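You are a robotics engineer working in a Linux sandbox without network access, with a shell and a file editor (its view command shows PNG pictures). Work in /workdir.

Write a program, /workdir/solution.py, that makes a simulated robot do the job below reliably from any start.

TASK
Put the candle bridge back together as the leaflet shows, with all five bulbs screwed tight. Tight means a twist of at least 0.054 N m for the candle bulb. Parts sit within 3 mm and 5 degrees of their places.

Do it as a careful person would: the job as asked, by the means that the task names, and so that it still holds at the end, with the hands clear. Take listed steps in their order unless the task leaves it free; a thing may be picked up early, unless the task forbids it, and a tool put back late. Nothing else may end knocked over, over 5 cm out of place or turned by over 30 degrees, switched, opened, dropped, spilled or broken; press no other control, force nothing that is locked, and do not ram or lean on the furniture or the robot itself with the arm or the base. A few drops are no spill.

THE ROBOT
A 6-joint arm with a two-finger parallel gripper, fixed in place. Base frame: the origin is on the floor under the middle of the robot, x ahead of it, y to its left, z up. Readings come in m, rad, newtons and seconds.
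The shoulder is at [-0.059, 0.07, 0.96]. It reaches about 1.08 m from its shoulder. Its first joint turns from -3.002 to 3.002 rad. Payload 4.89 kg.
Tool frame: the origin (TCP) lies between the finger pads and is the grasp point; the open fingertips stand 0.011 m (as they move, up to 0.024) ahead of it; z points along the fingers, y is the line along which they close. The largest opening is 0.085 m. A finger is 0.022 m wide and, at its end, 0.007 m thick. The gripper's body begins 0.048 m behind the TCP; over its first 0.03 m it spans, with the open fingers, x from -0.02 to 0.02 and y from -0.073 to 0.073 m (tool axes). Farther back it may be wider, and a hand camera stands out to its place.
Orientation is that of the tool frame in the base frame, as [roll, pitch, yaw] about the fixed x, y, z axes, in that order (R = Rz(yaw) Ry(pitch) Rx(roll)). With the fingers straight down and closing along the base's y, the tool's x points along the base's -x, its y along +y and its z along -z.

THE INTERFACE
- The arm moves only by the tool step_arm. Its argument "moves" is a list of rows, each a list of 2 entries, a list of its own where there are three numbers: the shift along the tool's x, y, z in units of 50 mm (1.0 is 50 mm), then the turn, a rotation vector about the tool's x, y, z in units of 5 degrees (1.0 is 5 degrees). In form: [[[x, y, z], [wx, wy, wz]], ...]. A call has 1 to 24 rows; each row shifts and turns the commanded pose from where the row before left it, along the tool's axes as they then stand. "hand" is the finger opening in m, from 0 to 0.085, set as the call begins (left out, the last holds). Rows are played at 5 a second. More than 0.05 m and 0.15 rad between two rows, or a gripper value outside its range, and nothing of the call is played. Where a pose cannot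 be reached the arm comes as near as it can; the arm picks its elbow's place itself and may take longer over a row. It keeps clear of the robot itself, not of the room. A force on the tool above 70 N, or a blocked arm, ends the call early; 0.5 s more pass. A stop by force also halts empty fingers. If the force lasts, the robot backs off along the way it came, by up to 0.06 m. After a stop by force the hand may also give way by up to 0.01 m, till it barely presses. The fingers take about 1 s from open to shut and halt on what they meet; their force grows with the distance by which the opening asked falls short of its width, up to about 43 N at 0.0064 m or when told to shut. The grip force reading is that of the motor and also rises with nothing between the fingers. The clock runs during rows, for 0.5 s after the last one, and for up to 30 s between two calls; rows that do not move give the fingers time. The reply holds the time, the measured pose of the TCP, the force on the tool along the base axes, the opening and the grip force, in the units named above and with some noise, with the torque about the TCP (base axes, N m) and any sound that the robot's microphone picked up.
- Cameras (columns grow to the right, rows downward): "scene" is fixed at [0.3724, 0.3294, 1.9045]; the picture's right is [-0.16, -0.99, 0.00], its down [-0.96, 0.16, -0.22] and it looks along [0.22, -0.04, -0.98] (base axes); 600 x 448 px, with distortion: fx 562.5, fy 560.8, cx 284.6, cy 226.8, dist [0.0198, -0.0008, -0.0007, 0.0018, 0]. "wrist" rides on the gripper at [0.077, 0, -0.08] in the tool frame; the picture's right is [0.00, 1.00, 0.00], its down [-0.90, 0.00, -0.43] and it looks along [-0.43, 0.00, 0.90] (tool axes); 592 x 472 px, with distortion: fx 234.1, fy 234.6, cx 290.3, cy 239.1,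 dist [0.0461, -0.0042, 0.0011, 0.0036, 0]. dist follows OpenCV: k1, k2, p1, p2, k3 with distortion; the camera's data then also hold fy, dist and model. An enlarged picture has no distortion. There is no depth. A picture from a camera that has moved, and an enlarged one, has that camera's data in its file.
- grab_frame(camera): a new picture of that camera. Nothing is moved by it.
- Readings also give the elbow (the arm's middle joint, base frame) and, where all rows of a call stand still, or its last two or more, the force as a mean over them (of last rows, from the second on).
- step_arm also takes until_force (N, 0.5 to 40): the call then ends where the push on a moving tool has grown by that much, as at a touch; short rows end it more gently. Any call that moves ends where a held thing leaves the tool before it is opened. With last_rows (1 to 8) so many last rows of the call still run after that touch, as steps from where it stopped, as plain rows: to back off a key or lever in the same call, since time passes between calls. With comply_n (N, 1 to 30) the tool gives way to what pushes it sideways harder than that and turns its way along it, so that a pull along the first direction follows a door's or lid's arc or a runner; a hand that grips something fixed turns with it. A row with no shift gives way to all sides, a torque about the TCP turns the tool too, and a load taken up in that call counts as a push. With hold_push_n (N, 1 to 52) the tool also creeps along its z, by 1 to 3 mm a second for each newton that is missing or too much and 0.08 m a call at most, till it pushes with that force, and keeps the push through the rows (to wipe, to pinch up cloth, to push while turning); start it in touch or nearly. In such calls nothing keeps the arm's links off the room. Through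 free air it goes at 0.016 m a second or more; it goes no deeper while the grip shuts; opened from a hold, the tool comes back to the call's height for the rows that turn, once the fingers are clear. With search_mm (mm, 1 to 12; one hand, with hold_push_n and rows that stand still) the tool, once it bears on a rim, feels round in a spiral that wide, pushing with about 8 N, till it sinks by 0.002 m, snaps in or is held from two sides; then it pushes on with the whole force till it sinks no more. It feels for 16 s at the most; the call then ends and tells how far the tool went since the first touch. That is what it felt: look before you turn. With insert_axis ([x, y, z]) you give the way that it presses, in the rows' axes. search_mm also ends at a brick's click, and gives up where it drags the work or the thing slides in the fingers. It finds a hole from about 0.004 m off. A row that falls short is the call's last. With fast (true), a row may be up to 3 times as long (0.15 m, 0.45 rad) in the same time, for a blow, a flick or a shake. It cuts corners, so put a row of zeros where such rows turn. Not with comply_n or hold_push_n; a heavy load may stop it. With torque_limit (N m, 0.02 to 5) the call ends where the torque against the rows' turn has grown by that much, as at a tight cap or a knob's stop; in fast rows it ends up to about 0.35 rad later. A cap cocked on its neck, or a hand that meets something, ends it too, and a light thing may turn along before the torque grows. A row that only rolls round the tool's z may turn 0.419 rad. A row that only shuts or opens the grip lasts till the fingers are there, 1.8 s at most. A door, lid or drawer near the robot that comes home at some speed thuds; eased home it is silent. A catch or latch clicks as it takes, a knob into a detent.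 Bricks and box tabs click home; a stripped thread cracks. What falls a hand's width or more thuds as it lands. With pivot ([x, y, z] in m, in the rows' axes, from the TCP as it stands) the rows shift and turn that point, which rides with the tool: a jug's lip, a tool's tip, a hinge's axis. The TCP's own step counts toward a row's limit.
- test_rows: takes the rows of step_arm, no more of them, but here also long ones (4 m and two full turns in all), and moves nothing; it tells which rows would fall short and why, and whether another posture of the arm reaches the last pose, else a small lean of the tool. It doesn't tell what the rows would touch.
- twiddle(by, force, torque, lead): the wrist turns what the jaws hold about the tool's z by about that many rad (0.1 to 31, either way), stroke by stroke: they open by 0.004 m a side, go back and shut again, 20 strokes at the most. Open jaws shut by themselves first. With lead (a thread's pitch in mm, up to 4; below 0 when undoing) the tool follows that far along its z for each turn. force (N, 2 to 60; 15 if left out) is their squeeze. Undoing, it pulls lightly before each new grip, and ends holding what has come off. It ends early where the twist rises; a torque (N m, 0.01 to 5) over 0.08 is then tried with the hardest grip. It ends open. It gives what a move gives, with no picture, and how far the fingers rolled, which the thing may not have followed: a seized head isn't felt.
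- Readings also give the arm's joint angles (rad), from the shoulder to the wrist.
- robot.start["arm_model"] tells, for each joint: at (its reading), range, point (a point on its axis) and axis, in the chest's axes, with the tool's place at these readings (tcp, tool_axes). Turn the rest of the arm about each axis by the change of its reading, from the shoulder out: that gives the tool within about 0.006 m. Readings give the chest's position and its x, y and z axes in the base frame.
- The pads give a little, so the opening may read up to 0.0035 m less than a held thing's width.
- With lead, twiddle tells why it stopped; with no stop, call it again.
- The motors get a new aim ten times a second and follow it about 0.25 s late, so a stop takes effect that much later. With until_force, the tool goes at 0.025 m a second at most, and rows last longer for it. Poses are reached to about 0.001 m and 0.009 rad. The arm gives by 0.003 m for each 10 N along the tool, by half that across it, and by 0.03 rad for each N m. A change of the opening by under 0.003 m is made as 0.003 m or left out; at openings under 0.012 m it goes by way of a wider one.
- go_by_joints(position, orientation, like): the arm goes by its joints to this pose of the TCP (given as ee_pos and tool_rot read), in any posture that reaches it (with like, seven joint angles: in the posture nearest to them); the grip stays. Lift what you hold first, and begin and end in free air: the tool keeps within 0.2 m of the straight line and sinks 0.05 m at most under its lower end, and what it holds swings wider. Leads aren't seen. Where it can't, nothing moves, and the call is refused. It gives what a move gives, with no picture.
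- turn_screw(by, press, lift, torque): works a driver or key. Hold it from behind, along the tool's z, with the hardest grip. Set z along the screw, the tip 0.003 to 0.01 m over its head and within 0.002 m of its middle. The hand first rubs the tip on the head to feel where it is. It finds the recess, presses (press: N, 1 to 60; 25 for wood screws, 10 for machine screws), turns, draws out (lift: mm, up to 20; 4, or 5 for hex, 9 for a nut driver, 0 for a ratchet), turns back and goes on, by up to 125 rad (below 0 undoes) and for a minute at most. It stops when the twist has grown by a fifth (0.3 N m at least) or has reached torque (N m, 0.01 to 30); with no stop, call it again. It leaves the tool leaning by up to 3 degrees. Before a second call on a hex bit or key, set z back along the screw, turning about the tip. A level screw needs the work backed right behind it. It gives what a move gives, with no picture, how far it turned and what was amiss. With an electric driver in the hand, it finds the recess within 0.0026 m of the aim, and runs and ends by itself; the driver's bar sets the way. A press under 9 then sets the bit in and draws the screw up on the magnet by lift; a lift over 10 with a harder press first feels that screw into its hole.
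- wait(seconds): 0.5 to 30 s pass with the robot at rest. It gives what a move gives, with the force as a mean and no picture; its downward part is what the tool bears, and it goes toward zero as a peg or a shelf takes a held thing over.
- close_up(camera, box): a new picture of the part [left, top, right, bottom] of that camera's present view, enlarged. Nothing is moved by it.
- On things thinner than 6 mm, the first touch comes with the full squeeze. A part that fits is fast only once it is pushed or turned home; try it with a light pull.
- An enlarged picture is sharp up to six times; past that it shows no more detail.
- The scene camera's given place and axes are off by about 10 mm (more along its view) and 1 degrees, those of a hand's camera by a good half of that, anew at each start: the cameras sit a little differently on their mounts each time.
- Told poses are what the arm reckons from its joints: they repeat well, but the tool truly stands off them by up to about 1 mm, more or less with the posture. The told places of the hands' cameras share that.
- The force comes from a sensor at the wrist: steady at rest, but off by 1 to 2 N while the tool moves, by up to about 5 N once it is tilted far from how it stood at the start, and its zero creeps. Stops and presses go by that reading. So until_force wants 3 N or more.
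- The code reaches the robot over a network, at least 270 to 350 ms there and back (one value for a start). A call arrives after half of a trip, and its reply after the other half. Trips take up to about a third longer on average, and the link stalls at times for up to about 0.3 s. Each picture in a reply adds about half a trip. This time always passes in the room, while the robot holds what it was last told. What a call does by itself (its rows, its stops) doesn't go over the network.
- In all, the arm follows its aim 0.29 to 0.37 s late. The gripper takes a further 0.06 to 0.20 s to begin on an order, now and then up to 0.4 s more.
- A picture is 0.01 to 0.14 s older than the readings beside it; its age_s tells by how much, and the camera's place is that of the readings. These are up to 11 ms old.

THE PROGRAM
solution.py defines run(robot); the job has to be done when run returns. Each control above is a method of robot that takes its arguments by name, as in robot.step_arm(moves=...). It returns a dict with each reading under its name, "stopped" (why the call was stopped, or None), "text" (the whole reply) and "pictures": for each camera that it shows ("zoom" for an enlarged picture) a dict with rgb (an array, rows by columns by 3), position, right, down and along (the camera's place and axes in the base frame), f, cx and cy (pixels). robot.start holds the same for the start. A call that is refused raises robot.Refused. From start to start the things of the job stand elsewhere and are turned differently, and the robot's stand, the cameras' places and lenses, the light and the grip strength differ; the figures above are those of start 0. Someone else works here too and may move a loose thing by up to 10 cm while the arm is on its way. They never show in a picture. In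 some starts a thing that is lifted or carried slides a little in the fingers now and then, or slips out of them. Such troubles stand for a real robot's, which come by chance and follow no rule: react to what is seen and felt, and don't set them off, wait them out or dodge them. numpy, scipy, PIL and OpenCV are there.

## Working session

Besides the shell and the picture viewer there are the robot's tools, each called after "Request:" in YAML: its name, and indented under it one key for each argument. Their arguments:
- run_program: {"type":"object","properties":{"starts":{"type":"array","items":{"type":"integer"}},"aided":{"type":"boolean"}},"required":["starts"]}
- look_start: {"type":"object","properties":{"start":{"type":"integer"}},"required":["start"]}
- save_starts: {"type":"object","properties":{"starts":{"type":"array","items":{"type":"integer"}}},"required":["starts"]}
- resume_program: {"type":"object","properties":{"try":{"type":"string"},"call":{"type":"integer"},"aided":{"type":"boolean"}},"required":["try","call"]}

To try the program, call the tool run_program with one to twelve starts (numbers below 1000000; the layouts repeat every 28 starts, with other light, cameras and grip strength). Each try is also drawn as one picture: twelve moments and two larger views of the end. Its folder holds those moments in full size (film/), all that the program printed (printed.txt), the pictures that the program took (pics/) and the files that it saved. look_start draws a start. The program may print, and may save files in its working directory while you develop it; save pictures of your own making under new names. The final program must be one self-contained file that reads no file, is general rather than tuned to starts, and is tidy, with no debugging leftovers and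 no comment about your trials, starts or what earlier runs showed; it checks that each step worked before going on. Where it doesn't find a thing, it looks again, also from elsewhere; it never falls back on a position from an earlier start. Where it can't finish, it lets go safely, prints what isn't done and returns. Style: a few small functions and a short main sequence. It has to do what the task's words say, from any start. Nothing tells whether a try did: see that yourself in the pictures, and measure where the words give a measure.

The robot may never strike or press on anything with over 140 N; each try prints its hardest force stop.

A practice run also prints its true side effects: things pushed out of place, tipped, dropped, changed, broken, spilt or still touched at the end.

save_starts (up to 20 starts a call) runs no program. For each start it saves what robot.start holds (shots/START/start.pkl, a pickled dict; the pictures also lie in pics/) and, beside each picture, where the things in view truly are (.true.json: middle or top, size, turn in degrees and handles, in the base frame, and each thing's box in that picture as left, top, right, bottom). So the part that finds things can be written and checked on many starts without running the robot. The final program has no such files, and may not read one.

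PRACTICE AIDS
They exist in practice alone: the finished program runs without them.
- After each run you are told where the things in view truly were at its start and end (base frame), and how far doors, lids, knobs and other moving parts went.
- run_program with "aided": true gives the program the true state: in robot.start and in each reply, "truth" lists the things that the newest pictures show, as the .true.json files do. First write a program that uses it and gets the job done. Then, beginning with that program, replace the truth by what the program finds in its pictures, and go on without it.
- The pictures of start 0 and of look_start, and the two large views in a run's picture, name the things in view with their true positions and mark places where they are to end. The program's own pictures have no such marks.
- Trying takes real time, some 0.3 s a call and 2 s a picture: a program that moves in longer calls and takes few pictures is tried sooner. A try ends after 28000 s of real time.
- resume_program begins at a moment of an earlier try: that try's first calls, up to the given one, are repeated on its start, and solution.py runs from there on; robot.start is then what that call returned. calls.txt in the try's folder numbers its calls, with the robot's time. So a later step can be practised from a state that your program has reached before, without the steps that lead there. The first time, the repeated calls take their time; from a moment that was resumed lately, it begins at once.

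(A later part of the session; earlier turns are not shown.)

```bash
cd /workdir && cat src/30_arm.py src/40_view.py
```

```text
# ---------------------------------------------------------------- the arm's and the hand's geometry

SHOULDER = np.array([0.06, 0, 0.96])
UPPER_ARM, FOREARM, WRIST_SIDE, WRIST_DROP, HAND_LENGTH = 0.425, 0.3922, 0.1337, 0.0998, 0.2421
JOINT_LOW = np.array([-2.9, -1.5, 0.12, -1.1, 0.3, -2.98])
JOINT_HIGH = np.array([2.9, 1.9, 2.7, 4.7, 2.85, 2.98])
WIDE_OPEN = 0.085


def arm_points(joints):
    """Elbow, forearm's end, the two wrist centres, and the tool's pose."""
    q = np.moveaxis(joints, -1, 0)
    left = heading(q[0] + np.pi / 2)
    elbow = SHOULDER + UPPER_ARM * heading(q[0], np.pi / 2 - q[1])
    end = elbow + FOREARM * heading(q[0], np.pi / 2 - q[1] - q[2])
    drop = heading(q[0], q[3] - q[1] - q[2])
    z = np.cos(q[4])[..., None] * left + np.sin(q[4])[..., None] * np.cross(left, drop)
    x = -np.cos(q[5])[..., None] * drop - np.sin(q[5])[..., None] * np.cross(z, drop)
    inner = end + WRIST_SIDE * left
    outer = inner + WRIST_DROP * drop
    return elbow, end, inner, outer, pose(outer + HAND_LENGTH * z, axes_from(z, x))


def tool_at(joints):
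    return arm_points(joints)[-1]


def joints_for(tool):
    """Joint angles (elbow up) for tool poses; NaN where a pose is out of reach."""
    x, z = tool[..., :3, 0], tool[..., :3, 2]
    wrist = tool[..., :3, 3] - HAND_LENGTH * z - SHOULDER
    with np.errstate(invalid='ignore', divide='ignore'):
        swing = np.arctan2(wrist[..., 1], wrist[..., 0]) - np.arcsin(WRIST_SIDE / length(wrist[..., :2]))
        ahead, left = heading(swing), heading(swing + np.pi / 2)
        drop = unit(np.cross(z, left))
        end = wrist - WRIST_DROP * drop
        out, high = dot(end, ahead), end[..., 2]
        bend = np.arccos((out ** 2 + high ** 2 - UPPER_ARM ** 2 - FOREARM ** 2) / (2 * UPPER_ARM * FOREARM))
        lift = np.arctan2(out, high) - np.arctan2(FOREARM * np.sin(bend), UPPER_ARM + FOREARM * np.cos(bend))
        joints = np.stack([swing, lift, bend, lift + bend + np.arctan2(drop[..., 2], dot(drop, ahead)),
                           angle(z, left), np.arctan2(-dot(x, np.cross(z, drop)), -dot(x, drop))], -1)
        return np.where(np.all((joints > JOINT_LOW) & (joints < JOINT_HIGH), -1)[..., None], joints, np.nan)


def with_joint_errors(tools, errors):
    """Tool poses as they come out when each joint stands off by a little."""
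    moved = tool_at(joints_for(tools) + errors)
    return np.where(np.isfinite(moved), moved, tools)


def fingertip(opening):
    """How far the fingertips stand ahead of the TCP."""
    return np.sqrt(0.0575 ** 2 - (opening / 2 - 0.0057) ** 2) - 0.033


def hand_boxes(opening):
    """Corners of the boxes that enclose what the wrist camera sees of the hand, the four of the fingers first."""
    h, t = opening / 2 / MM, fingertip(opening) / MM
    finger = [Box((-11, h, t - 38), (11, h + 7.5, t)), Box((-7, h, t - 38), (7, h + 13, t - 6)),
              Box((-19, 0.75 * h, -70), (19, h + 30, t - 35)), Box((-20, 0, -80), (20, 75, -49))]
    return [box.hull * side for box in finger for side in ([1, 1, 1], [1, -1, 1])]


def finger_spheres(opening):
    """Centres and radii of the spheres and bare points that stand for the fingers: their corners, and the rest."""
    h, t = opening / 2 / MM, fingertip(opening) / MM
    grid = itertools.product
    corners = [*grid((-11, 11), [h + 7.5], [t], [0]), *grid((-7, 7), [h + 13], [t - 6], [0])]
    rest = [*grid((-11, -5.5, 0, 5.5, 11), [h], [t], [0]), *grid((-5.5, 0, 5.5), [h + 7.5], [t], [0]),
            *grid((-11, 11), (h, h + 7.5), t - np.array([5, 10, 16, 22, 29, 36]), [0]),
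            *grid((-7, 0, 7), [h + 3.75], t - np.array([4, 11, 18, 25, 32]), [3.75]),
            *grid([0], [h + 6.5], t - np.array([12, 19, 26, 33]), [6.5]),
            *grid((-7, 7), [h + 13], t - np.array([16, 26]), [0])]
    return [np.vstack([finger, np.array(finger) * [1, -1, 1, 1]]) * MM for finger in (corners, rest)]


def hand_spheres(opening):
    """The same for the knuckles, the palm, the hand's body and the camera, with some room to spare."""
    h, t = opening / 2 / MM, fingertip(opening) / MM
    grid = itertools.product
    return MM * np.array([*grid((-9, 9), (-h - 20, -0.75 * h - 12, 0.75 * h + 12, h + 20), [t - 48], [13]),
                          *grid((-3, 3), (-52, -26, 0, 26, 52), (-70, -88), [23]),
                          *grid([0], [0], (-115, -140, -165), [44]), (0, 0, -200, 52),
                          (83, 0, -101, 26), (55, 0, -112, 19), *grid([-43], [0], (-92, -111), [19])])


def room_for_spheres(centres, radii, things, enough):
    return (distance_to(things, centres, enough + radii.max()) - radii).min(-1)


def room_for_hand(tools, opening, things, enough=12 * MM):
    """Least distance between the hand and the things for each tool pose, up to what is enough; negative in touch."""
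    room = np.full(len(tools), enough)
    corners, fingers = finger_spheres(opening)
    for spheres in corners, hand_spheres(opening), fingers:
        free = room > 0
        room[free] = np.minimum(room[free], room_for_spheres(carry(tools[free], spheres[:, :3]), spheres[:, 3], things, enough))
    return room


def room_for_arm(joints, things, enough=12 * MM):
    """The same for the arm's links; negative where the arm is folded too tightly or there is no posture."""
    valid = np.isfinite(joints[:, 0])
    elbow, end, inner, outer, tools = arm_points(joints[valid])
    forearm = np.linspace(elbow, end + 0.01 * unit(end - elbow), 11, axis=1) + 0.05 * (inner - end)[:, None]
    housings = (end, inner), (inner, outer), (outer, outer + 0.08 * tools[:, :3, 2])
    wrist = np.concatenate([np.linspace(a - 0.02 * unit(b - a), b, 5, axis=1) for a, b in housings], 1)
    hand = carry(tools, np.array([[0, 0, 0], [0.085, 0, -0.1], [0, 0, -0.1], [0, 0, -HAND_LENGTH]]))
    apart = (length(hand[:, :, None] - forearm[:, None]).min(2) - [0.125, 0.1, 0.125, 0.125]).min(1)
    off_column = length((np.concatenate([hand, wrist], 1) - SHOULDER)[..., :2]).min(1) - 0.2
    room = room_for_spheres(np.concatenate([forearm, wrist], 1), np.append(np.linspace(0.085, 0.063, 11), [0.052] * 15), things, enough)
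    result = np.full(len(joints), -1.0)
    result[valid] = np.where(np.minimum(apart, off_column) > 0, room, -1)
    return np.minimum(result, enough)


def joint_line(start, end):
    """Postures along a straight line in joint space, close enough together to be played as rows."""
    count = max(1, int(np.abs(end - start).max() / 0.14))
    while True:
        joints = np.linspace(start, end, count + 1)
        tools = tool_at(joints)
        excess = max(length(np.diff(tools[:, :3, 3], axis=0)).max() / 0.044,
                     length(turn_between(tools[:-1], tools[1:])).max() / 0.135)
        if excess <= 1:
            return joints[1:]
        count = int(np.ceil(count * excess))


def straight_line(start, end, step):
    """Tool poses from one pose (left out) to another."""
    rotation, shift = turn_between(start, end), end[:3, 3] - start[:3, 3]
    count = max(1, int(np.ceil(max(length(shift), 0.33 * length(rotation)) / step)))
    shares = np.arange(1, count + 1)[:, None] / count
    return pose(start[:3, 3] + shares * shift, start[:3, :3] @ turn(shares * rotation))


def eased(start, tools):
    """The tool poses, ending in two short steps, which the arm follows more exactly than a long one."""
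    last = np.diff(np.concatenate([start[None], tools])[-2:, :3, 3], axis=0)[0]
    if length(last) < 6.6 * MM:
        return tools
    return np.concatenate([tools[:-1], shifted(tools[-1], np.array([-4.4, -2.2, 0])[:, None] * MM * unit(last))])


# ---------------------------------------------------------------- talking to the robot

STILL = [[0, 0, 0], [0, 0, 0]]


class Arm:
    """The robot's controls, and its latest readings."""

    def __init__(self, robot):
        self.robot, self.calibration = robot, Calibration()
        self.read(robot.start)
        self.lens = robot.start['pictures']['wrist']
        self.camera_on_tool = inverse(self.told) @ camera_pose(self.lens)

    @property
    def tool(self):
        return with_joint_errors(self.told, self.calibration.joint_errors)

    def read(self, reply):
        self.told = pose(reply['ee_pos'], Rotation.from_euler('xyz', reply['tool_rot']).as_matrix())
        self.joints = np.delete(reply['joint angles'], 2)
        self.opening = float(np.clip(reply['gripper_width'], 0, WIDE_OPEN))
        self.force = np.array(reply['ft_force'])  # NOTE(
        return reply

    def ask(self, control, **arguments):
        try:
            return getattr(self.robot, control)(**arguments)
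        except self.robot.Refused as refusal:
            raise Trouble(f'{control} was refused: {refusal}') from refusal

    def do(self, control, **arguments):
        return self.read(self.ask(control, **arguments))

    def follow(self, tools, **options):
        """Move through tool poses. Returns why the arm stopped early, or None."""
        tools = with_joint_errors(tools, -self.calibration.joint_errors)
        tools = eased(self.told, np.concatenate([straight_line(self.told, tools[0], 0.045), tools[1:]]))
        while len(tools):
            chain, tools = np.concatenate([self.told[None], tools[:22]]), tools[22:]
            shifts = (inverse(chain[:-1]) @ chain[1:])[:, :3, 3] / 0.05
            turns = turn_between(chain[:-1], chain[1:]) / (5 * DEG)
            reply = self.do('step_arm', moves=np.stack([shifts, turns], 1).tolist() + [STILL, STILL], **options)
            if reply['stopped']:
                return reply['stopped']
            if length(self.told[:3, 3] - chain[-1, :3, 3]) > 5 * MM or length(turn_between(self.told, chain[-1])) > 0.04:
                return 'the arm fell short'
        return None

    def move(self, target, step=0.02, **options):
        return self.follow(straight_line(self.tool, target, step), **options)

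    def set_opening(self, opening):
        self.do('step_arm', moves=[STILL], hand=float(np.clip(opening, 0, WIDE_OPEN)))

    def feel(self, way):
        """Press the held part along a way and feel round in a spiral till it sinks in."""
        return self.do('step_arm', moves=[STILL], hold_push_n=6, search_mm=4, insert_axis=(way @ self.tool[:3, :3]).tolist())

    def look(self, points=None):
        """An enlarged picture of the wrist camera that holds the given points, or else the whole of its view."""
        size = np.array(self.lens['rgb'].shape[1::-1])
        low, high, distance = np.zeros(2), size, 0.5
        if points is not None:
            local = carry(inverse(self.tool @ self.camera_on_tool @ self.calibration.correction), points)
            flat = np.clip(local[:, :2] / np.maximum(local[:, 2:], 0.01), -1.3, 1.3)
            pixels = flat * (1 + self.lens['dist'][0] * dot(flat, flat))[:, None] * self.lens['f']
            pixels = np.clip(pixels + [self.lens['cx'], self.lens['cy']], 0, size)
            half = size / 2 * np.clip((np.ptp(pixels, axis=0) / size).max(), 1 / 6, 1)
            middle = np.clip((pixels.min(0) + pixels.max(0)) / 2, half, size - half)
            low, high, distance = middle - half, middle + half, max(local[:, 2].mean(), 0.1)
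        picture = self.ask('close_up', camera='wrist', box=[int(edge) for edge in (*low, *high)])['pictures']['zoom']
        told = pose(self.told[:3, 3], camera_pose(picture)[:3, :3] @ self.camera_on_tool[:3, :3].T)
        picture = dict(picture, position=carry(told, self.camera_on_tool[:3, 3]))
        return View(self.calibration, picture, told, self.opening, distance)


# ---------------------------------------------------------------- pictures

def colour_map(name, rgb, grey, bulb_size):
    """How much (0 to 1) each pixel looks like the named colour, given the grey in which the table is shown."""
    red, green, blue = np.moveaxis(np.log(np.float32(rgb / grey) + 0.04), -1, 0)
    redness, yellowness = red - green, green - blue
    redness_at_most = redness + 0.2 * ramp(rgb[..., 0], 245, 253)
    if name == 'wood':
        return ramp(yellowness + 0.06 * ramp(rgb[..., 1], 245, 253), 0.12, 0.22) * ramp(redness_at_most, 0.03, 0.08) * ramp(redness, 0.5, 0.4)
    if name == 'red':
        return ramp(redness - np.maximum(yellowness, 0), 0.12, 0.28)
    if name == 'print':
        return ramp(redness_at_most + yellowness, 0.12, 0.25) * ramp(rgb[..., 2], 235, 215)
    if name == 'paper':
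        return ramp(green, -0.4, 0.4) * ramp(red - blue, 0.25, 0.15)
    if name == 'green':
        return ramp(redness_at_most, -0.1, -0.25) * ramp(yellowness, 0, 0.1)
    if name == 'brass':
        glare = np.maximum(ramp(green, 0.7, 0.85), ramp(rgb[..., 2], 225, 245))
        return np.maximum(ramp(yellowness - redness, 0.25, 0.4) * ramp(redness_at_most, -0.08, 0), glare)
    if name == 'cream':
        lit = ramp(yellowness, 0.08, 0.14) * ramp(yellowness, 0.5, 0.4) * ramp(green, -0.6, -0.3)
        return np.maximum(lit * ramp(redness_at_most, -0.05, 0) * ramp(redness, 0.18, 0.12), 0.4 * colour_map('wood', rgb, grey, bulb_size))
    ground = cv2.morphologyEx(blue, cv2.MORPH_OPEN, np.ones((bulb_size, bulb_size), np.uint8))
    return ramp(blue - ground, 0.08, 0.25) * ramp(yellowness, 0.2, 0.13) * ramp(np.abs(redness), 0.2, 0.12) * ramp(green, -0.5, -0.1)


class Calibration:
    """The errors of the wrist camera's mount and of the joints' readings, and the grey in which the table is shown."""

    def __init__(self):
        self.mount, self.joint_errors, self.grey = np.zeros(6), np.zeros(6), np.full(3, 90.0)

    @property
    def correction(self):
        return pose(self.mount[:3], turn(self.mount[3:]))


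def camera_pose(picture):
    return pose(picture['position'], np.column_stack([picture[axis] for axis in ('right', 'down', 'along')]))


class View:
    """An enlarged picture of the wrist camera, with the hand masked out."""

    def __init__(self, calibration, picture, told, opening, distance):
        self.calibration, self.told, self.distance = calibration, told, distance
        self.levers = (with_joint_errors(told, 1e-4 * np.eye(6)) - told) / 1e-4
        self.on_tool = inverse(told) @ camera_pose(picture)
        self.rgb = np.asarray(picture['rgb'])[..., :3]
        self.focal, self.centre = picture['f'], np.array([picture['cx'], picture['cy']])
        self.smooth = cv2.GaussianBlur(self.rgb.astype(np.float32), (0, 0), 0.8)
        self.mask(hand_boxes(opening), 3 * MM)

    def mask(self, boxes, margin):
        """Leave out the pixels that these boxes of the hand cover."""
        self.free = 1 - np.float32(self.cover([carry(self.tool, box) for box in boxes], margin))
        self.depth, self.colours = 9 * self.free, {}

    @property
    def tool(self):
        return self.told + np.einsum('j,jab->ab', self.calibration.joint_errors, self.levers)

    @property
    def pose(self):
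        return self.tool @ self.on_tool @ self.calibration.correction

    @property
    def eye(self):
        return self.pose[:3, 3]

    def project(self, points):
        """Pixels and depths of points of the base frame."""
        local = carry(inverse(self.pose), points)
        depth = np.maximum(local[..., 2], 0.01)
        return self.centre + self.focal * local[..., :2] / depth[..., None], depth

    def rays(self, pixels):
        """Directions of the lines of sight through some pixels, scaled to unit depth."""
        return np.column_stack([(pixels - self.centre) / self.focal, np.ones(len(pixels))]) @ self.pose[:3, :3].T

    def holds(self, points, border=0):
        pixels, _ = self.project(points)
        return np.all((pixels > border) & (pixels < np.array(self.free.shape[::-1]) - border), -1)

    def hide_behind(self, things):
        """Note for each pixel how deep the camera can see before it meets the hand or one of the things."""
        self.depth = 9 * self.free
        for thing in things:
            eye = carry(inverse(thing.pose), self.eye)
            for piece in thing.shape.pieces:
                rows, columns = np.nonzero(self.cover([carry(thing.pose, piece.hull)]))
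                rays = self.rays(np.column_stack([columns, rows])) @ thing.pose[:3, :3] + 1e-9
                entry = np.minimum((piece.low - eye) / rays, (piece.high - eye) / rays).max(1)
                self.depth[rows, columns] = np.minimum(self.depth[rows, columns], entry)

    def cover(self, clouds, margin=0.0):
        """Mask of the convex hulls of some clouds of points."""
        mask = np.zeros(self.rgb.shape[:2], np.uint8)
        for cloud in clouds:
            pixels, depth = self.project(cloud)
            hull = cv2.convexHull(np.int32(np.clip(np.round(pixels), -8000, 8000)))
            cv2.fillConvexPoly(mask, hull, 1)
            cv2.polylines(mask, [hull], True, 1, int(np.clip(2 * margin * self.focal / depth.max(), 1, 200)))
        return mask

    def silhouette(self, things, margin=0.0, but=None):
        """Mask of the things, without their pieces of one colour."""
        return self.cover([carry(thing.pose, piece.hull) for thing in things for piece in thing.shape.pieces
                           if not but or piece.colour != but], margin)

    def colour(self, name):
        """Map from -1 (not of this colour) over 0 (hidden by the hand) to 1."""
        if name not in self.colours:
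            bulb_size = int(24 * MM * self.focal / self.distance) | 1
            likeness = colour_map(name, self.smooth, self.calibration.grey, bulb_size)
            self.colours[name] = np.float32(2 * likeness - 1) * self.free
        return self.colours[name]


def sample(image, pixels):
    """Interpolated values of an image; zero outside it."""
    flat = np.float32(pixels.reshape(-1, 2))
    padded = np.vstack([flat, np.zeros((-len(flat) % 1000, 2), np.float32)]).reshape(-1, 1000, 2)
    values = cv2.remap(image, padded, None, cv2.INTER_LINEAR)
    return values.reshape((-1,) + image.shape[2:])[:len(flat)].reshape(pixels.shape[:-1] + image.shape[2:])
```

```bash
cd /workdir && cat src/50_fit.py src/60_scene.py
```

```text
# ---------------------------------------------------------------- fitting shapes to pictures

# A spread is a matrix whose rows are the likely errors of a pose: a shift and a turn, in the base frame.

def on_table(shift, yaw, height=0.0):
    return np.diag([shift, shift, height, 0, 0, yaw])


def free_pose(shift, lean):
    return np.diag([shift, shift, shift, lean, lean, lean])


def in_axes(frame):
    """Takes a spread from the axes of a frame to those of the base."""
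    return np.kron(np.eye(2), frame[:3, :3].T)


class ColourSearch:
    """Scores poses of a shape by how well its skin covers the pixels of its colours that nothing else explains."""

    def __init__(self, shape, views):
        self.shape = shape
        self.maps = {view: {name: view.colour(name).copy() for name, _, _ in shape.skin} for view in views}

    def rule_out(self, things, margin=2 * MM, but=None):
        for view, maps in self.maps.items():
            covered = view.silhouette(things, margin, but) > 0
            for image in maps.values():
                image[covered] = np.minimum(image[covered], 0)

    def tally(self, frames):
        """For each pose: the area (m2) that is seen in the right colour less that in a wrong one, and all that is seen."""
        matched, seen = np.zeros((2, len(frames)))
        middles = carry(frames, self.shape.middle[None])[:, 0]
        for view, maps in self.maps.items():
            near = np.flatnonzero(view.holds(middles, -length(self.shape.high - self.shape.middle) * view.focal / view.distance))
            towards_eye = unit(carry(inverse(frames[near]), view.eye[None])[:, 0] - self.shape.middle)
            for name, points, normals in self.shape.skin if len(near) else ():
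                pixels, depth = view.project(carry(frames[near], points))
                areas = np.maximum(towards_eye @ normals.T, 0) * (sample(view.depth, pixels) > depth - 2 * MM)
                if name == 'white':  # shows only where the light from above falls on it
                    areas *= ramp(frames[near, 2, :3] @ unit(normals).T, -0.05, 0.25)
                matched[near] += dot(areas, sample(maps[name], pixels))
                seen[near] += areas.sum(-1)
        return matched, seen

    def match(self, frames):
        return self.tally(frames)[0]

    def share(self, thing):
        """The match of one thing as a share of its area in view, from -1 to 1."""
        matched, seen = self.tally(thing.pose[None])
        return matched[0] / max(seen[0], 1e-9)

    def seeds(self, frames):
        """The poses, each shifted sideways so that its skin lies behind some pixel of the shape's main colour."""
        rays = [view.rays(3.0 * np.argwhere(maps[self.shape.colour][::3, ::3] > 0.3)[:, ::-1]) for view, maps in self.maps.items()]
        eyes = np.repeat([view.eye for view in self.maps], [len(some) for some in rays], 0)
        if not len(eyes):
            return frames[:0]
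        chosen = RANDOM.integers(len(eyes), size=len(frames))
        eyes, rays = eyes[chosen], np.vstack(rays)[chosen]
        skin = np.vstack([points for name, points, _ in self.shape.skin if name == self.shape.colour])
        anchors = carry(frames, skin[RANDOM.integers(len(skin), size=(len(frames), 1))])[:, 0]
        spots = eyes + rays * ((anchors - eyes)[:, 2] / np.minimum(rays[:, 2], -0.05))[:, None]
        return shifted(frames, (spots - anchors) * [1, 1, 0])

    def best(self, seeds, spread, starts=4):
        """The best pose that is reached from the most promising seeds."""
        found = np.array([self.improve(seed, spread, tries=100) for seed in seeds[np.argsort(-self.match(seeds))[:starts]]])
        return found[self.match(found).argmax()]

    def improve(self, frame, spread, rounds=8, tries=200):
        about = carry(frame, self.shape.middle)
        return nudged(frame, climb(lambda c: self.match(nudged(frame, c, about)), spread, rounds, tries), about)


def climb(score, spread, rounds=8, tries=200):
    """Cross-entropy search for the change of pose that scores best."""
    best, mix = np.zeros(6), spread
    for _ in range(rounds):
        changes = best + RANDOM.standard_normal((tries, len(mix))) @ mix
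        changes[0] = best
        elite = changes[np.argsort(-score(changes))[:tries // 10]]
        mix = np.vstack([0.9 * (elite - best) / np.sqrt(len(elite)), 0.3 * mix])
        mix = np.linalg.qr(mix, mode='r')
        best = elite[:len(elite) // 2].mean(0)
    return best


class Edges:
    """The visible outline of a thing in one view, with the picture's edge strength across it."""
    SAMPLES = 41

    def __init__(self, thing, view, others, reach):
        points, tangents = thing.shape.outline(carry(inverse(thing.pose), view.eye))
        points, tangents = carry(thing.pose, points), tangents @ thing.pose[:3, :3].T
        pixels, depth = view.project(points)
        keep = sample(view.free, pixels) > 0.99
        keep[keep] = in_sight(points[keep], view.eye, [thing, *others])
        self.points, pixels, depth = points[keep], pixels[keep], depth[keep]
        self.view, self.count = view, keep.sum()
        if not self.count:
            return
        along = unit(view.project(self.points + 1e-4 * tangents[keep])[0] - pixels)
        across = along[:, ::-1] * [1, -1]
        self.pixel = depth / view.focal
        self.normals = np.column_stack([across, -dot(across, pixels - view.centre) / view.focal]) @ view.pose[:3, :3].T
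        self.step = np.maximum(2 * reach / self.SAMPLES, 0.5 * self.pixel)
        offsets = (np.arange(self.SAMPLES + 2) - self.SAMPLES // 2 - 1) * (self.step / self.pixel)[:, None]
        lines = pixels[:, None] + offsets[..., None] * across[:, None]
        tones = sum(sample(view.smooth, lines + k * along[:, None]) for k in (-2, 0, 2)) / 3 / view.calibration.grey
        level = cv2.GaussianBlur(tones, (13, 1), 3, borderType=cv2.BORDER_REPLICATE)[:, 1:-1] + 0.05
        light = tones ** 2.2
        self.strength = np.tanh(length((light[:, 2:] - light[:, :-2]) / level ** 1.7) / 0.9)
        self.strength *= np.all((lines[:, 1:-1] > 1) & (lines[:, 1:-1] < np.array(view.free.shape[::-1]) - 2), -1)

    def slopes(self, about):
        """How the outline moves across itself as the thing shifts and turns about a point."""
        return np.hstack([self.normals, np.cross(self.points - about, self.normals)])

    def score(self, moves):
        at = np.clip(np.int32(moves / self.step + self.SAMPLES / 2), 0, self.SAMPLES - 1)
        return self.strength[np.arange(self.count), at].sum(-1)

    def nearest(self, tolerance):
        """Offset and strength of the picture's edge that best answers each point of the outline."""
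        left, middle, right = self.strength[:, :-2], self.strength[:, 1:-1], self.strength[:, 2:]
        peak = (middle > left) & (middle >= right) & (middle > 0.15)
        steps = np.arange(middle.shape[1]) - middle.shape[1] // 2
        offsets = (steps + 0.5 * (right - left) / np.maximum(2 * middle - left - right, 1e-6)) * self.step[:, None]
        tolerance = np.maximum(tolerance, self.pixel)[:, None]
        worth = peak * middle / (1 + (offsets / tolerance) ** 2) ** 2
        best = np.arange(self.count), worth.argmax(1)
        return np.where(peak[best], offsets[best], 0), worth[best]


def edges_of(thing, views, others, reach):
    found = [Edges(thing, view, [other for other in others if other is not thing], reach) for view in views]
    return [edges for edges in found if edges.count > 5]


def align(thing, views, others, spread):
    """Search the neighbourhood of a thing's pose for where its outline lies on edges."""
    outlines = edges_of(thing, views, others, 2.5 * length(spread[:, :3]).max())
    about = thing.middle
    slopes = [edges.slopes(about) for edges in outlines]
    if outlines:
        change = climb(lambda c: sum(e.score(c @ s.T) for e, s in zip(outlines, slopes)), spread, tries=300)
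        thing.pose = nudged(thing.pose, change, about)


def refine(thing, views, others, spread, tolerances, mount_spread=np.zeros((6, 6))):
    """Least-squares fit of a thing (and, if wanted, the camera's mount) to the nearest edges, within tolerances in mm.

    Returns the share of the outline that is matched.
    """
    total = np.zeros(12)
    for tolerance in np.array(tolerances) * MM:
        outlines = edges_of(thing, views, others, 3 * tolerance)
        if not outlines:
            return 0.0
        rows = np.vstack([np.hstack([edges.slopes(thing.middle) @ spread.T,
                                     -edges.slopes(edges.view.eye) @ (mount_spread @ in_axes(edges.view.pose)).T])
                          for edges in outlines])
        offsets, worth = np.hstack([edges.nearest(tolerance) for edges in outlines])
        weighted = rows.T * worth / (np.concatenate([edges.pixel for edges in outlines]) ** 2 + (0.3 * MM) ** 2)
        change = np.linalg.solve(weighted @ rows + np.eye(12), weighted @ offsets - total)
        total += change
        thing.pose = nudged(thing.pose, change[:6] @ spread, thing.middle)
        outlines[0].view.calibration.mount += change[6:] @ mount_spread
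    return np.mean(ramp(worth, 0.05, 0.25))

# ---------------------------------------------------------------- what stands on the table

BOARDS = PEG_BOARD, HOLE_BOARD, VALVE_RACK
MOUNT_SPREAD = np.diag([6 * MM, 6 * MM, 10 * MM, 0.7 * DEG, 0.7 * DEG, 0.7 * DEG])
JOINT_SPREAD = np.array([0, 0.001, 0.001, 0.002, 0.003, 0])


def random_yaws(count):
    return pose(axes=turn(UP * RANDOM.uniform(0, 2 * np.pi, (count, 1))))


def standing_at(search, rest, count=4000):
    """The best pose by colour of a large thing, whose pose at the origin is given."""
    seeds = search.seeds(random_yaws(count) @ rest)
    return search.best(seeds, on_table(15 * MM, 8 * DEG)) if len(seeds) else None


def settle(thing, views, others):
    """Fit a large standing thing to its edges; returns how well it fits."""
    align(thing, views, others, on_table(8 * MM, 3 * DEG))
    return refine(thing, views, others, on_table(10 * MM, 3 * DEG, 2 * MM), (4, 2.5, 1.5))


def settle_either_way(shape, frame, views, others):
    """Fit a board as it stands and turned round; returns the better fit and the board."""
    tries = [Thing(shape, frame @ pose(axes=turn(UP * flip))) for flip in (0, np.pi)]
    return max(((settle(thing, views, others), thing) for thing in tries), key=lambda fit: fit[0])


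def find_large(shape, rest, views, others):
    """Look for the bridge or the leaflet anywhere in the views."""
    search = ColourSearch(shape, views)
    search.rule_out(others, 10 * MM)
    for _ in range(3):
        frame = standing_at(search, rest, 8000)
        thing = None if frame is None else Thing(shape, frame)
        support = thing and settle(thing, views, others)
        NOTE('large', shape.name, support, thing and search.share(thing))
        if thing and min(support, search.share(thing)) > 0.2 and support + search.share(thing) > 0.75:
            return thing
    raise Trouble(f'the {shape.name} is not in view')


def find_slabs(views, bridge):
    """Rough poses of the three wooden slabs that stand beside the bridge."""
    search, frames = ColourSearch(HOLE_BOARD, views), []
    search.rule_out([bridge])
    for _ in BOARDS:
        frames.append(standing_at(search, pose(bridge.pose[2, 3] * UP)))
        if frames[-1] is None:
            raise Trouble('a board is not in view')
        search.rule_out([Thing(HOLE_BOARD, frames[-1])], 20 * MM)
    return frames


def name_boards(frames, views, others):
    """The peg board, the hole board and the valve rack, told apart by how well they fit at the slabs' poses."""
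    fits = []
    for shape in BOARDS:
        search = ColourSearch(shape, views)
        search.rule_out(others)
        tries = [settle_either_way(shape, search.improve(frame, on_table(10 * MM, 4 * DEG), 5, 80), views, others) for frame in frames]
        fits.append([(support + search.share(board), board) for support, board in tries])
    NOTE('boards', np.array([[score for score, _ in row] for row in fits]))
    best = max(([fits[kind][slab] for kind, slab in enumerate(order)] for order in itertools.permutations(range(3))),
               key=lambda choice: sum(score for score, _ in choice))
    if min(score for score, _ in best) < 1:
        raise Trouble('a board is not in view')
    return [thing for _, thing in best]


def seen_alone(bridge, view, others):
    """Where the bridge seems to stand in one view, whatever the camera's error; and how well it fits there."""
    alone = Thing(BRIDGE, bridge.pose)
    for edges in edges_of(alone, [view], others, 25 * MM):
        across = np.linalg.svd((view.eye - alone.middle)[None])[2][1:]
        shifts = np.array(list(itertools.product(np.arange(-25, 26) * MM, repeat=2))) @ across
        alone.pose = shifted(alone.pose, shifts[edges.score(shifts @ edges.normals.T).argmax()])
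    return alone, refine(alone, [view], others, free_pose(8 * MM, 1.5 * DEG), (4, 3, 3, 2, 2, 1.5, 1, 1))


def calibrate(bridge, views, others):
    """Find the errors of camera mount and joints from views of the bridge that differ in the hand's attitude."""
    calibration = views[0].calibration
    spread = np.concatenate([MOUNT_SPREAD.diagonal(), JOINT_SPREAD, on_table(20 * MM, 2 * DEG, 20 * MM).diagonal()])

    def adopt(values):
        calibration.mount, calibration.joint_errors, change = np.split(values * spread, 3)
        return nudged(bridge.pose, change, bridge.middle)

    def errors(values):
        points = carry(adopt(values), BRIDGE_MARKS)
        return np.concatenate([values, *[np.arcsinh(2 * (view.project(points)[0] - pixels).ravel()) for view, pixels in seen]])

    for _ in range(2):
        fits = [(view, *seen_alone(bridge, view, others)) for view in views]
        seen = [(view, view.project(carry(alone.pose, BRIDGE_MARKS))[0]) for view, alone, support in fits if support > 0.6]
        bridge.pose = adopt(least_squares(errors, np.zeros(18)).x)
    return refine(bridge, views, others, on_table(5 * MM, 1 * DEG, 5 * MM), (2, 1.5, 1, 1, 0.7, 0.7, 0.7), MOUNT_SPREAD)
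```

```bash
cd /workdir && cat src/65_parts.py src/70_plan.py
```

```text
# ---------------------------------------------------------------- finding the loose parts

RESTING_LEANS = {RING: [0], FIR: [0, 0, 99], TOADSTOOL: [0, 0, 70], SLEEVE: [0, 0, 90], BULB: [90]}
FLOORS, BLOCK_TOPS = [0, 0, 0, 0, 11, 12, 21], [21, 45, 72, 99]
PEG_LENGTH = {RING: 0, SLEEVE: 0, FIR: 12 * MM, TOADSTOOL: 12 * MM, BULB: 10.3 * MM}


def set_down(shape, leans, floors):
    """Poses of a part that leans by these angles, in random directions, with its lowest point at these heights."""
    frames = random_yaws(len(leans)) @ pose(axes=turn(X * leans[:, None]))
    return shifted(frames, (floors - carry(frames, shape.hull)[..., 2].min(1))[:, None] * UP)


def misfit(shape, frames, things):
    """How far the part floats over the things or sinks into them (a peg may be in a hole), for each pose."""
    gaps = distance_to(things, carry(frames, shape.hull), 30 * MM)
    peg = (shape.hull[:, 2] < PEG_LENGTH[shape] - 0.05 * MM) & (frames[:, 2, 2, None] > 0.98)
    return np.maximum(gaps.min(1), -np.where(peg, 0, gaps).min(1))


def end_over_end(part):
    return Thing(part.shape, nudged(part.pose, np.concatenate([[0, 0, 0], np.pi * part.pose[:3, 0]]), part.middle))


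def fit_part(part, views, others, spread):
    """Fit a part that is roughly in place to the edges in the views, without spinning it; returns how well it fits."""
    views, across = [view for view in views if view.holds(part.middle)], part.pose[:3, 0]
    align(part, views, others, spread / 2)
    support = refine(part, views, others, spread, (1.5, 1, 0.6, 0.5))
    part.pose = pose(part.pose[:3, 3], axes_from(part.axis, across))
    return support


def plainly_gone(part, views):
    """Tells whether the views show other colours where a part should be."""
    matched, seen = ColourSearch(part.shape, views).tally(part.pose[None])
    return matched[0] < -0.1 * part.shape.one_side and matched[0] < -0.3 * seen[0]


def likeliest(search, seeds, spread, table, others):
    """The part that the best seeds lead to, either way round, and its merit from colour, edges and footing."""
    shape, fits = search.shape, []
    seeds = seeds[np.argsort(-search.match(seeds))[:60]]
    seeds = seeds[np.argsort(np.maximum(misfit(shape, seeds, [table, *others]), 3 * MM), kind='stable')[:3]]
    first = Thing(shape, search.best(seeds, 1.7 * spread))
    for part in [first, end_over_end(first)] if shape in (RING, BULB) else [first]:
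        part.pose = search.improve(part.pose, spread, 5, 100)
        support = fit_part(part, search.maps, others, spread + free_pose(0.3 * MM, 0.5 * DEG))
        unsound = ramp(misfit(shape, part.pose[None], [table, *others])[0], 2 * MM, 12 * MM)
        upside_down = part.axis[2] < -0.5
        fits.append((support + 0.3 * search.share(part) - 0.3 * unsound - 0.12 * upside_down, part))
    return max(fits, key=lambda fit: fit[0])


def find_kind(shape, views, table, known, region, thorough):
    """All parts of one kind whose middles lie in a region (a test for points); a thorough search includes the bridge."""
    search, found, misses, count = ColourSearch(shape, views), [], 0, 5000 if thorough else 2500
    bridges = [thing for thing in known if thing.shape is BRIDGE]
    search.rule_out(without(known, *bridges) if thorough and shape is not TOADSTOOL else known, but='wood')
    search.rule_out(bridges if shape is SLEEVE and not thorough else [])

    def seeds(leans):
        floors = table.pose[2, 3] + RANDOM.choice(FLOORS + BLOCK_TOPS if thorough else FLOORS, count) * MM
        frames = search.seeds(set_down(shape, leans * DEG, floors))
        return frames[region(carry(frames, shape.middle[None])[:, 0])]

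    while misses < (12 if thorough else 7):
        resting, leaning = seeds(RANDOM.choice(RESTING_LEANS[shape], count)), seeds(RANDOM.uniform(0, 115, count))
        if min(len(resting), len(leaning)) < 3 or search.match(resting).max() < 0.12 * shape.one_side:
            misses += 3
            continue
        merit, part = likeliest(search, resting, on_table(3 * MM, 7 * DEG), table, known + found)
        if merit < 1.05:
            other_merit, other = likeliest(search, leaning, free_pose(3 * MM, 7 * DEG), table, known + found)
            if other_merit > merit + 0.06:
                merit, part = other_merit, other
        if merit > 0.62 and search.share(part) > 0.1:
            found.append(part)
        else:
            misses += 1
        search.rule_out([part])
    return found


def bulbs_in_holes(views, known, region):
    """Bulbs that stand in holes. They take on the wood's tint, so that little of their colour is asked for."""
    search, found = ColourSearch(BULB, views), []
    for frame in [thing.pose @ pose(opening.at - 9 * MM * UP) for thing in known for opening in thing.shape.holes]:
        bulb = Thing(BULB, frame)
        vacant = distance_to([thing for thing in known if thing.shape in RESTING_LEANS], bulb.middle[None], 20 * MM)[0] > 8 * MM
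        if vacant and region(bulb.middle) and search.share(bulb) > -0.4:
            support = fit_part(bulb, views, known, np.diag([1 * MM, 1 * MM, 2 * MM, 2 * DEG, 2 * DEG, 0]))
            NOTE('hole', bulb, search.share(bulb), support)
            found += [bulb] if support + 0.3 * search.share(bulb) > 0.42 else []
    return found


def find_parts(views, table, known, region, thorough=False):
    """The loose parts that the views show in a region."""
    for view in views:
        view.hide_behind(known)
    found = []
    for shape in RESTING_LEANS:
        found += find_kind(shape, views, table, known + found, region, thorough)
    return found + bulbs_in_holes(views, known + found, region)


def fit_in_hand(part, view):
    """How well the held part fits a picture, and the part: as it was taken, unless it has plainly slid in the fingers."""
    rocking = 0.3 if part.shape is RING else 0.1

    def spread(shift, lean):
        return np.diag([shift * MM, 0.3 * MM, shift * MM, *np.array([rocking, 1, rocking]) * lean * DEG]) @ in_axes(view.tool)

    def rough(frame):
        seen = Thing(part.shape, frame)
        align(seen, [view], [], spread(2, 4))
        return refine(seen, [view], [], spread(3, 8), (2, 1.5, 1)), seen

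    def polished(seen, rounds, doubt):
        supports = [fit_part(seen, [view], [], spread(1.5, 4)) for _ in range(rounds)]
        return supports[-1] - doubt, seen

    fits = [polished(Thing(part.shape, part.pose), 1, 0)]
    if fits[0][0] < 0.85:
        slid = nudged(part.pose, RANDOM.standard_normal((100, 6)) @ spread(5, 12), view.tool[:3, 3])
        fits += [polished(seen, 3, 0.08) for _, seen in sorted(map(rough, slid), key=lambda fit: -fit[0])[:4]]
    return max(fits, key=lambda fit: fit[0])

# ---------------------------------------------------------------- planning paths and viewpoints

TRAVEL_ROOM = 25 * MM


def room_on_way(joints, opening, things, load=None):
    """Room for arm, hand and load (its hull in the tool frame) in each posture."""
    tools = tool_at(joints)
    room = np.minimum(room_for_arm(joints, things, TRAVEL_ROOM), room_for_hand(tools, opening, things, TRAVEL_ROOM))
    return room if load is None else np.minimum(room, distance_to(things, carry(tools, load), TRAVEL_ROOM).min(-1))


def postures_above(joints):
    """A posture itself, and some with the tool higher up, drawn in or set upright."""
    tool = tool_at(joints)
    inward = unit((SHOULDER - tool[:3, 3]) * [1, 1, 0])
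    options = [joints]
    for rise in 0.04, 0.09, 0.15, 0.22, 0.3, 0.38:
        tries = joints_for(shifted(tool, rise * UP + np.array([0, 0.15, 0.4, 0.8])[:, None] * rise * inward))
        options += list(tries[np.isfinite(tries[:, 0])][:1])
    swing, lift, bend, _, _, roll = joints
    options += [np.array([swing, lift - back, bend, lift - back + bend, np.pi / 2, roll]) for back in (0.25, 0.5)]
    return options + [joints - [0, back, 0, back, 0, 0] for back in (0.25, 0.5)]


def postures_about(joints):
    """Some postures, drawn by chance, that have the tool higher up."""
    options = np.clip(joints + RANDOM.normal(0, [0.3, 0.3, 0.3, 0.5, 0.5, 0.3], (150, 6)), JOINT_LOW, JOINT_HIGH)
    return postures_above(joints) + list(options[tool_at(options)[:, 2, 3] > tool_at(joints)[2, 3] + 0.05][:40])


def route(start, goal, opening, things, load=None):
    """The shortest clear way between two postures that is found over raised postures at both ends."""
    ends = tool_at(np.array([start, goal]))
    end_room = room_on_way(np.array([start, goal]), opening, things, load)

    @functools.cache
    def clear(first, last):
        dense = np.linspace(first, last, 3 * len(joint_line(np.array(first), np.array(last))) + 1)
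        from_ends = length(tool_at(dense)[:, None, :3, 3] - ends[:, :3, 3])
        needed = np.minimum((end_room - 1 * MM + 0.15 * np.maximum(from_ends - 0.01, 0)).min(1), 0.9 * TRAVEL_ROOM)
        return np.all(room_on_way(dense, opening, things, load) >= np.maximum(needed, min(end_room.min() - 1 * MM, 3 * MM)))

    for postures in postures_above, postures_about:
        ways = np.array([[start, first, last, goal] for first, last in itertools.product(postures(start), postures(goal))])
        for way in ways[np.argsort(length(np.diff(tool_at(ways)[..., :3, 3], axis=1)).sum(1))]:
            if all(clear(tuple(way[leg]), tuple(way[leg + 1])) for leg in (0, 2, 1)):
                return np.vstack([joint_line(a, b) for a, b in zip(way, way[1:]) if np.any(a != b)] or [goal])
    raise Trouble('no clear way for the arm')


def effort(start, joints):
    """A measure of how long the arm takes from one posture to others."""
    return length((joints - start) * [1, 1, 1, 0.6, 0.6, 0.4])


def viewpoints(arm, points, distance, slant, things, screens, earlier=(), novelty=0.0):
    """Postures, best first, from which the camera sees the points past the screens at about this slant.

    They look from another side than the earlier views; with novelty the hand is also turned differently.
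    """
    grid = np.array(list(itertools.product(np.arange(0, 360, 30), (8, 22, 36, 50), np.arange(0, 360, 30), (1, 1.3))))
    outward = heading(grid[:, 0] * DEG, (90 - grid[:, 1]) * DEG)
    eyes = points.mean(0) + outward * distance * grid[:, 3:]
    gaze = pose(arm.camera_on_tool[:3, 3], turn(-9 * DEG * Y))
    tools = pose(eyes, axes_from(-outward, heading(grid[:, 2] * DEG))) @ inverse(gaze)
    joints = joints_for(tools)
    cost = 1.5 * np.abs(grid[:, 1] * DEG - slant) + 0.4 * effort(arm.joints, joints) + grid[:, 3]
    for view in earlier:
        cost += 3 * np.maximum(40 * DEG - angle(outward, view.eye - points.mean(0)), 0)
        cost += novelty * np.maximum(110 * DEG - length(turn_between(tools, view.tool)), 0)
    order = np.flatnonzero(np.isfinite(cost) & (tools[:, 2, 2] < -0.5))
    order = order[room_on_way(joints[order], WIDE_OPEN, things) > 0.95 * TRAVEL_ROOM]
    places, index = np.unique(eyes[order], axis=0, return_inverse=True)
    hidden = 1 - in_sight(points + 0 * places[:, None], places[:, None], screens).mean(-1)
    return joints[order[np.argsort(cost[order] + 4 * hidden[index.ravel()])]]
```

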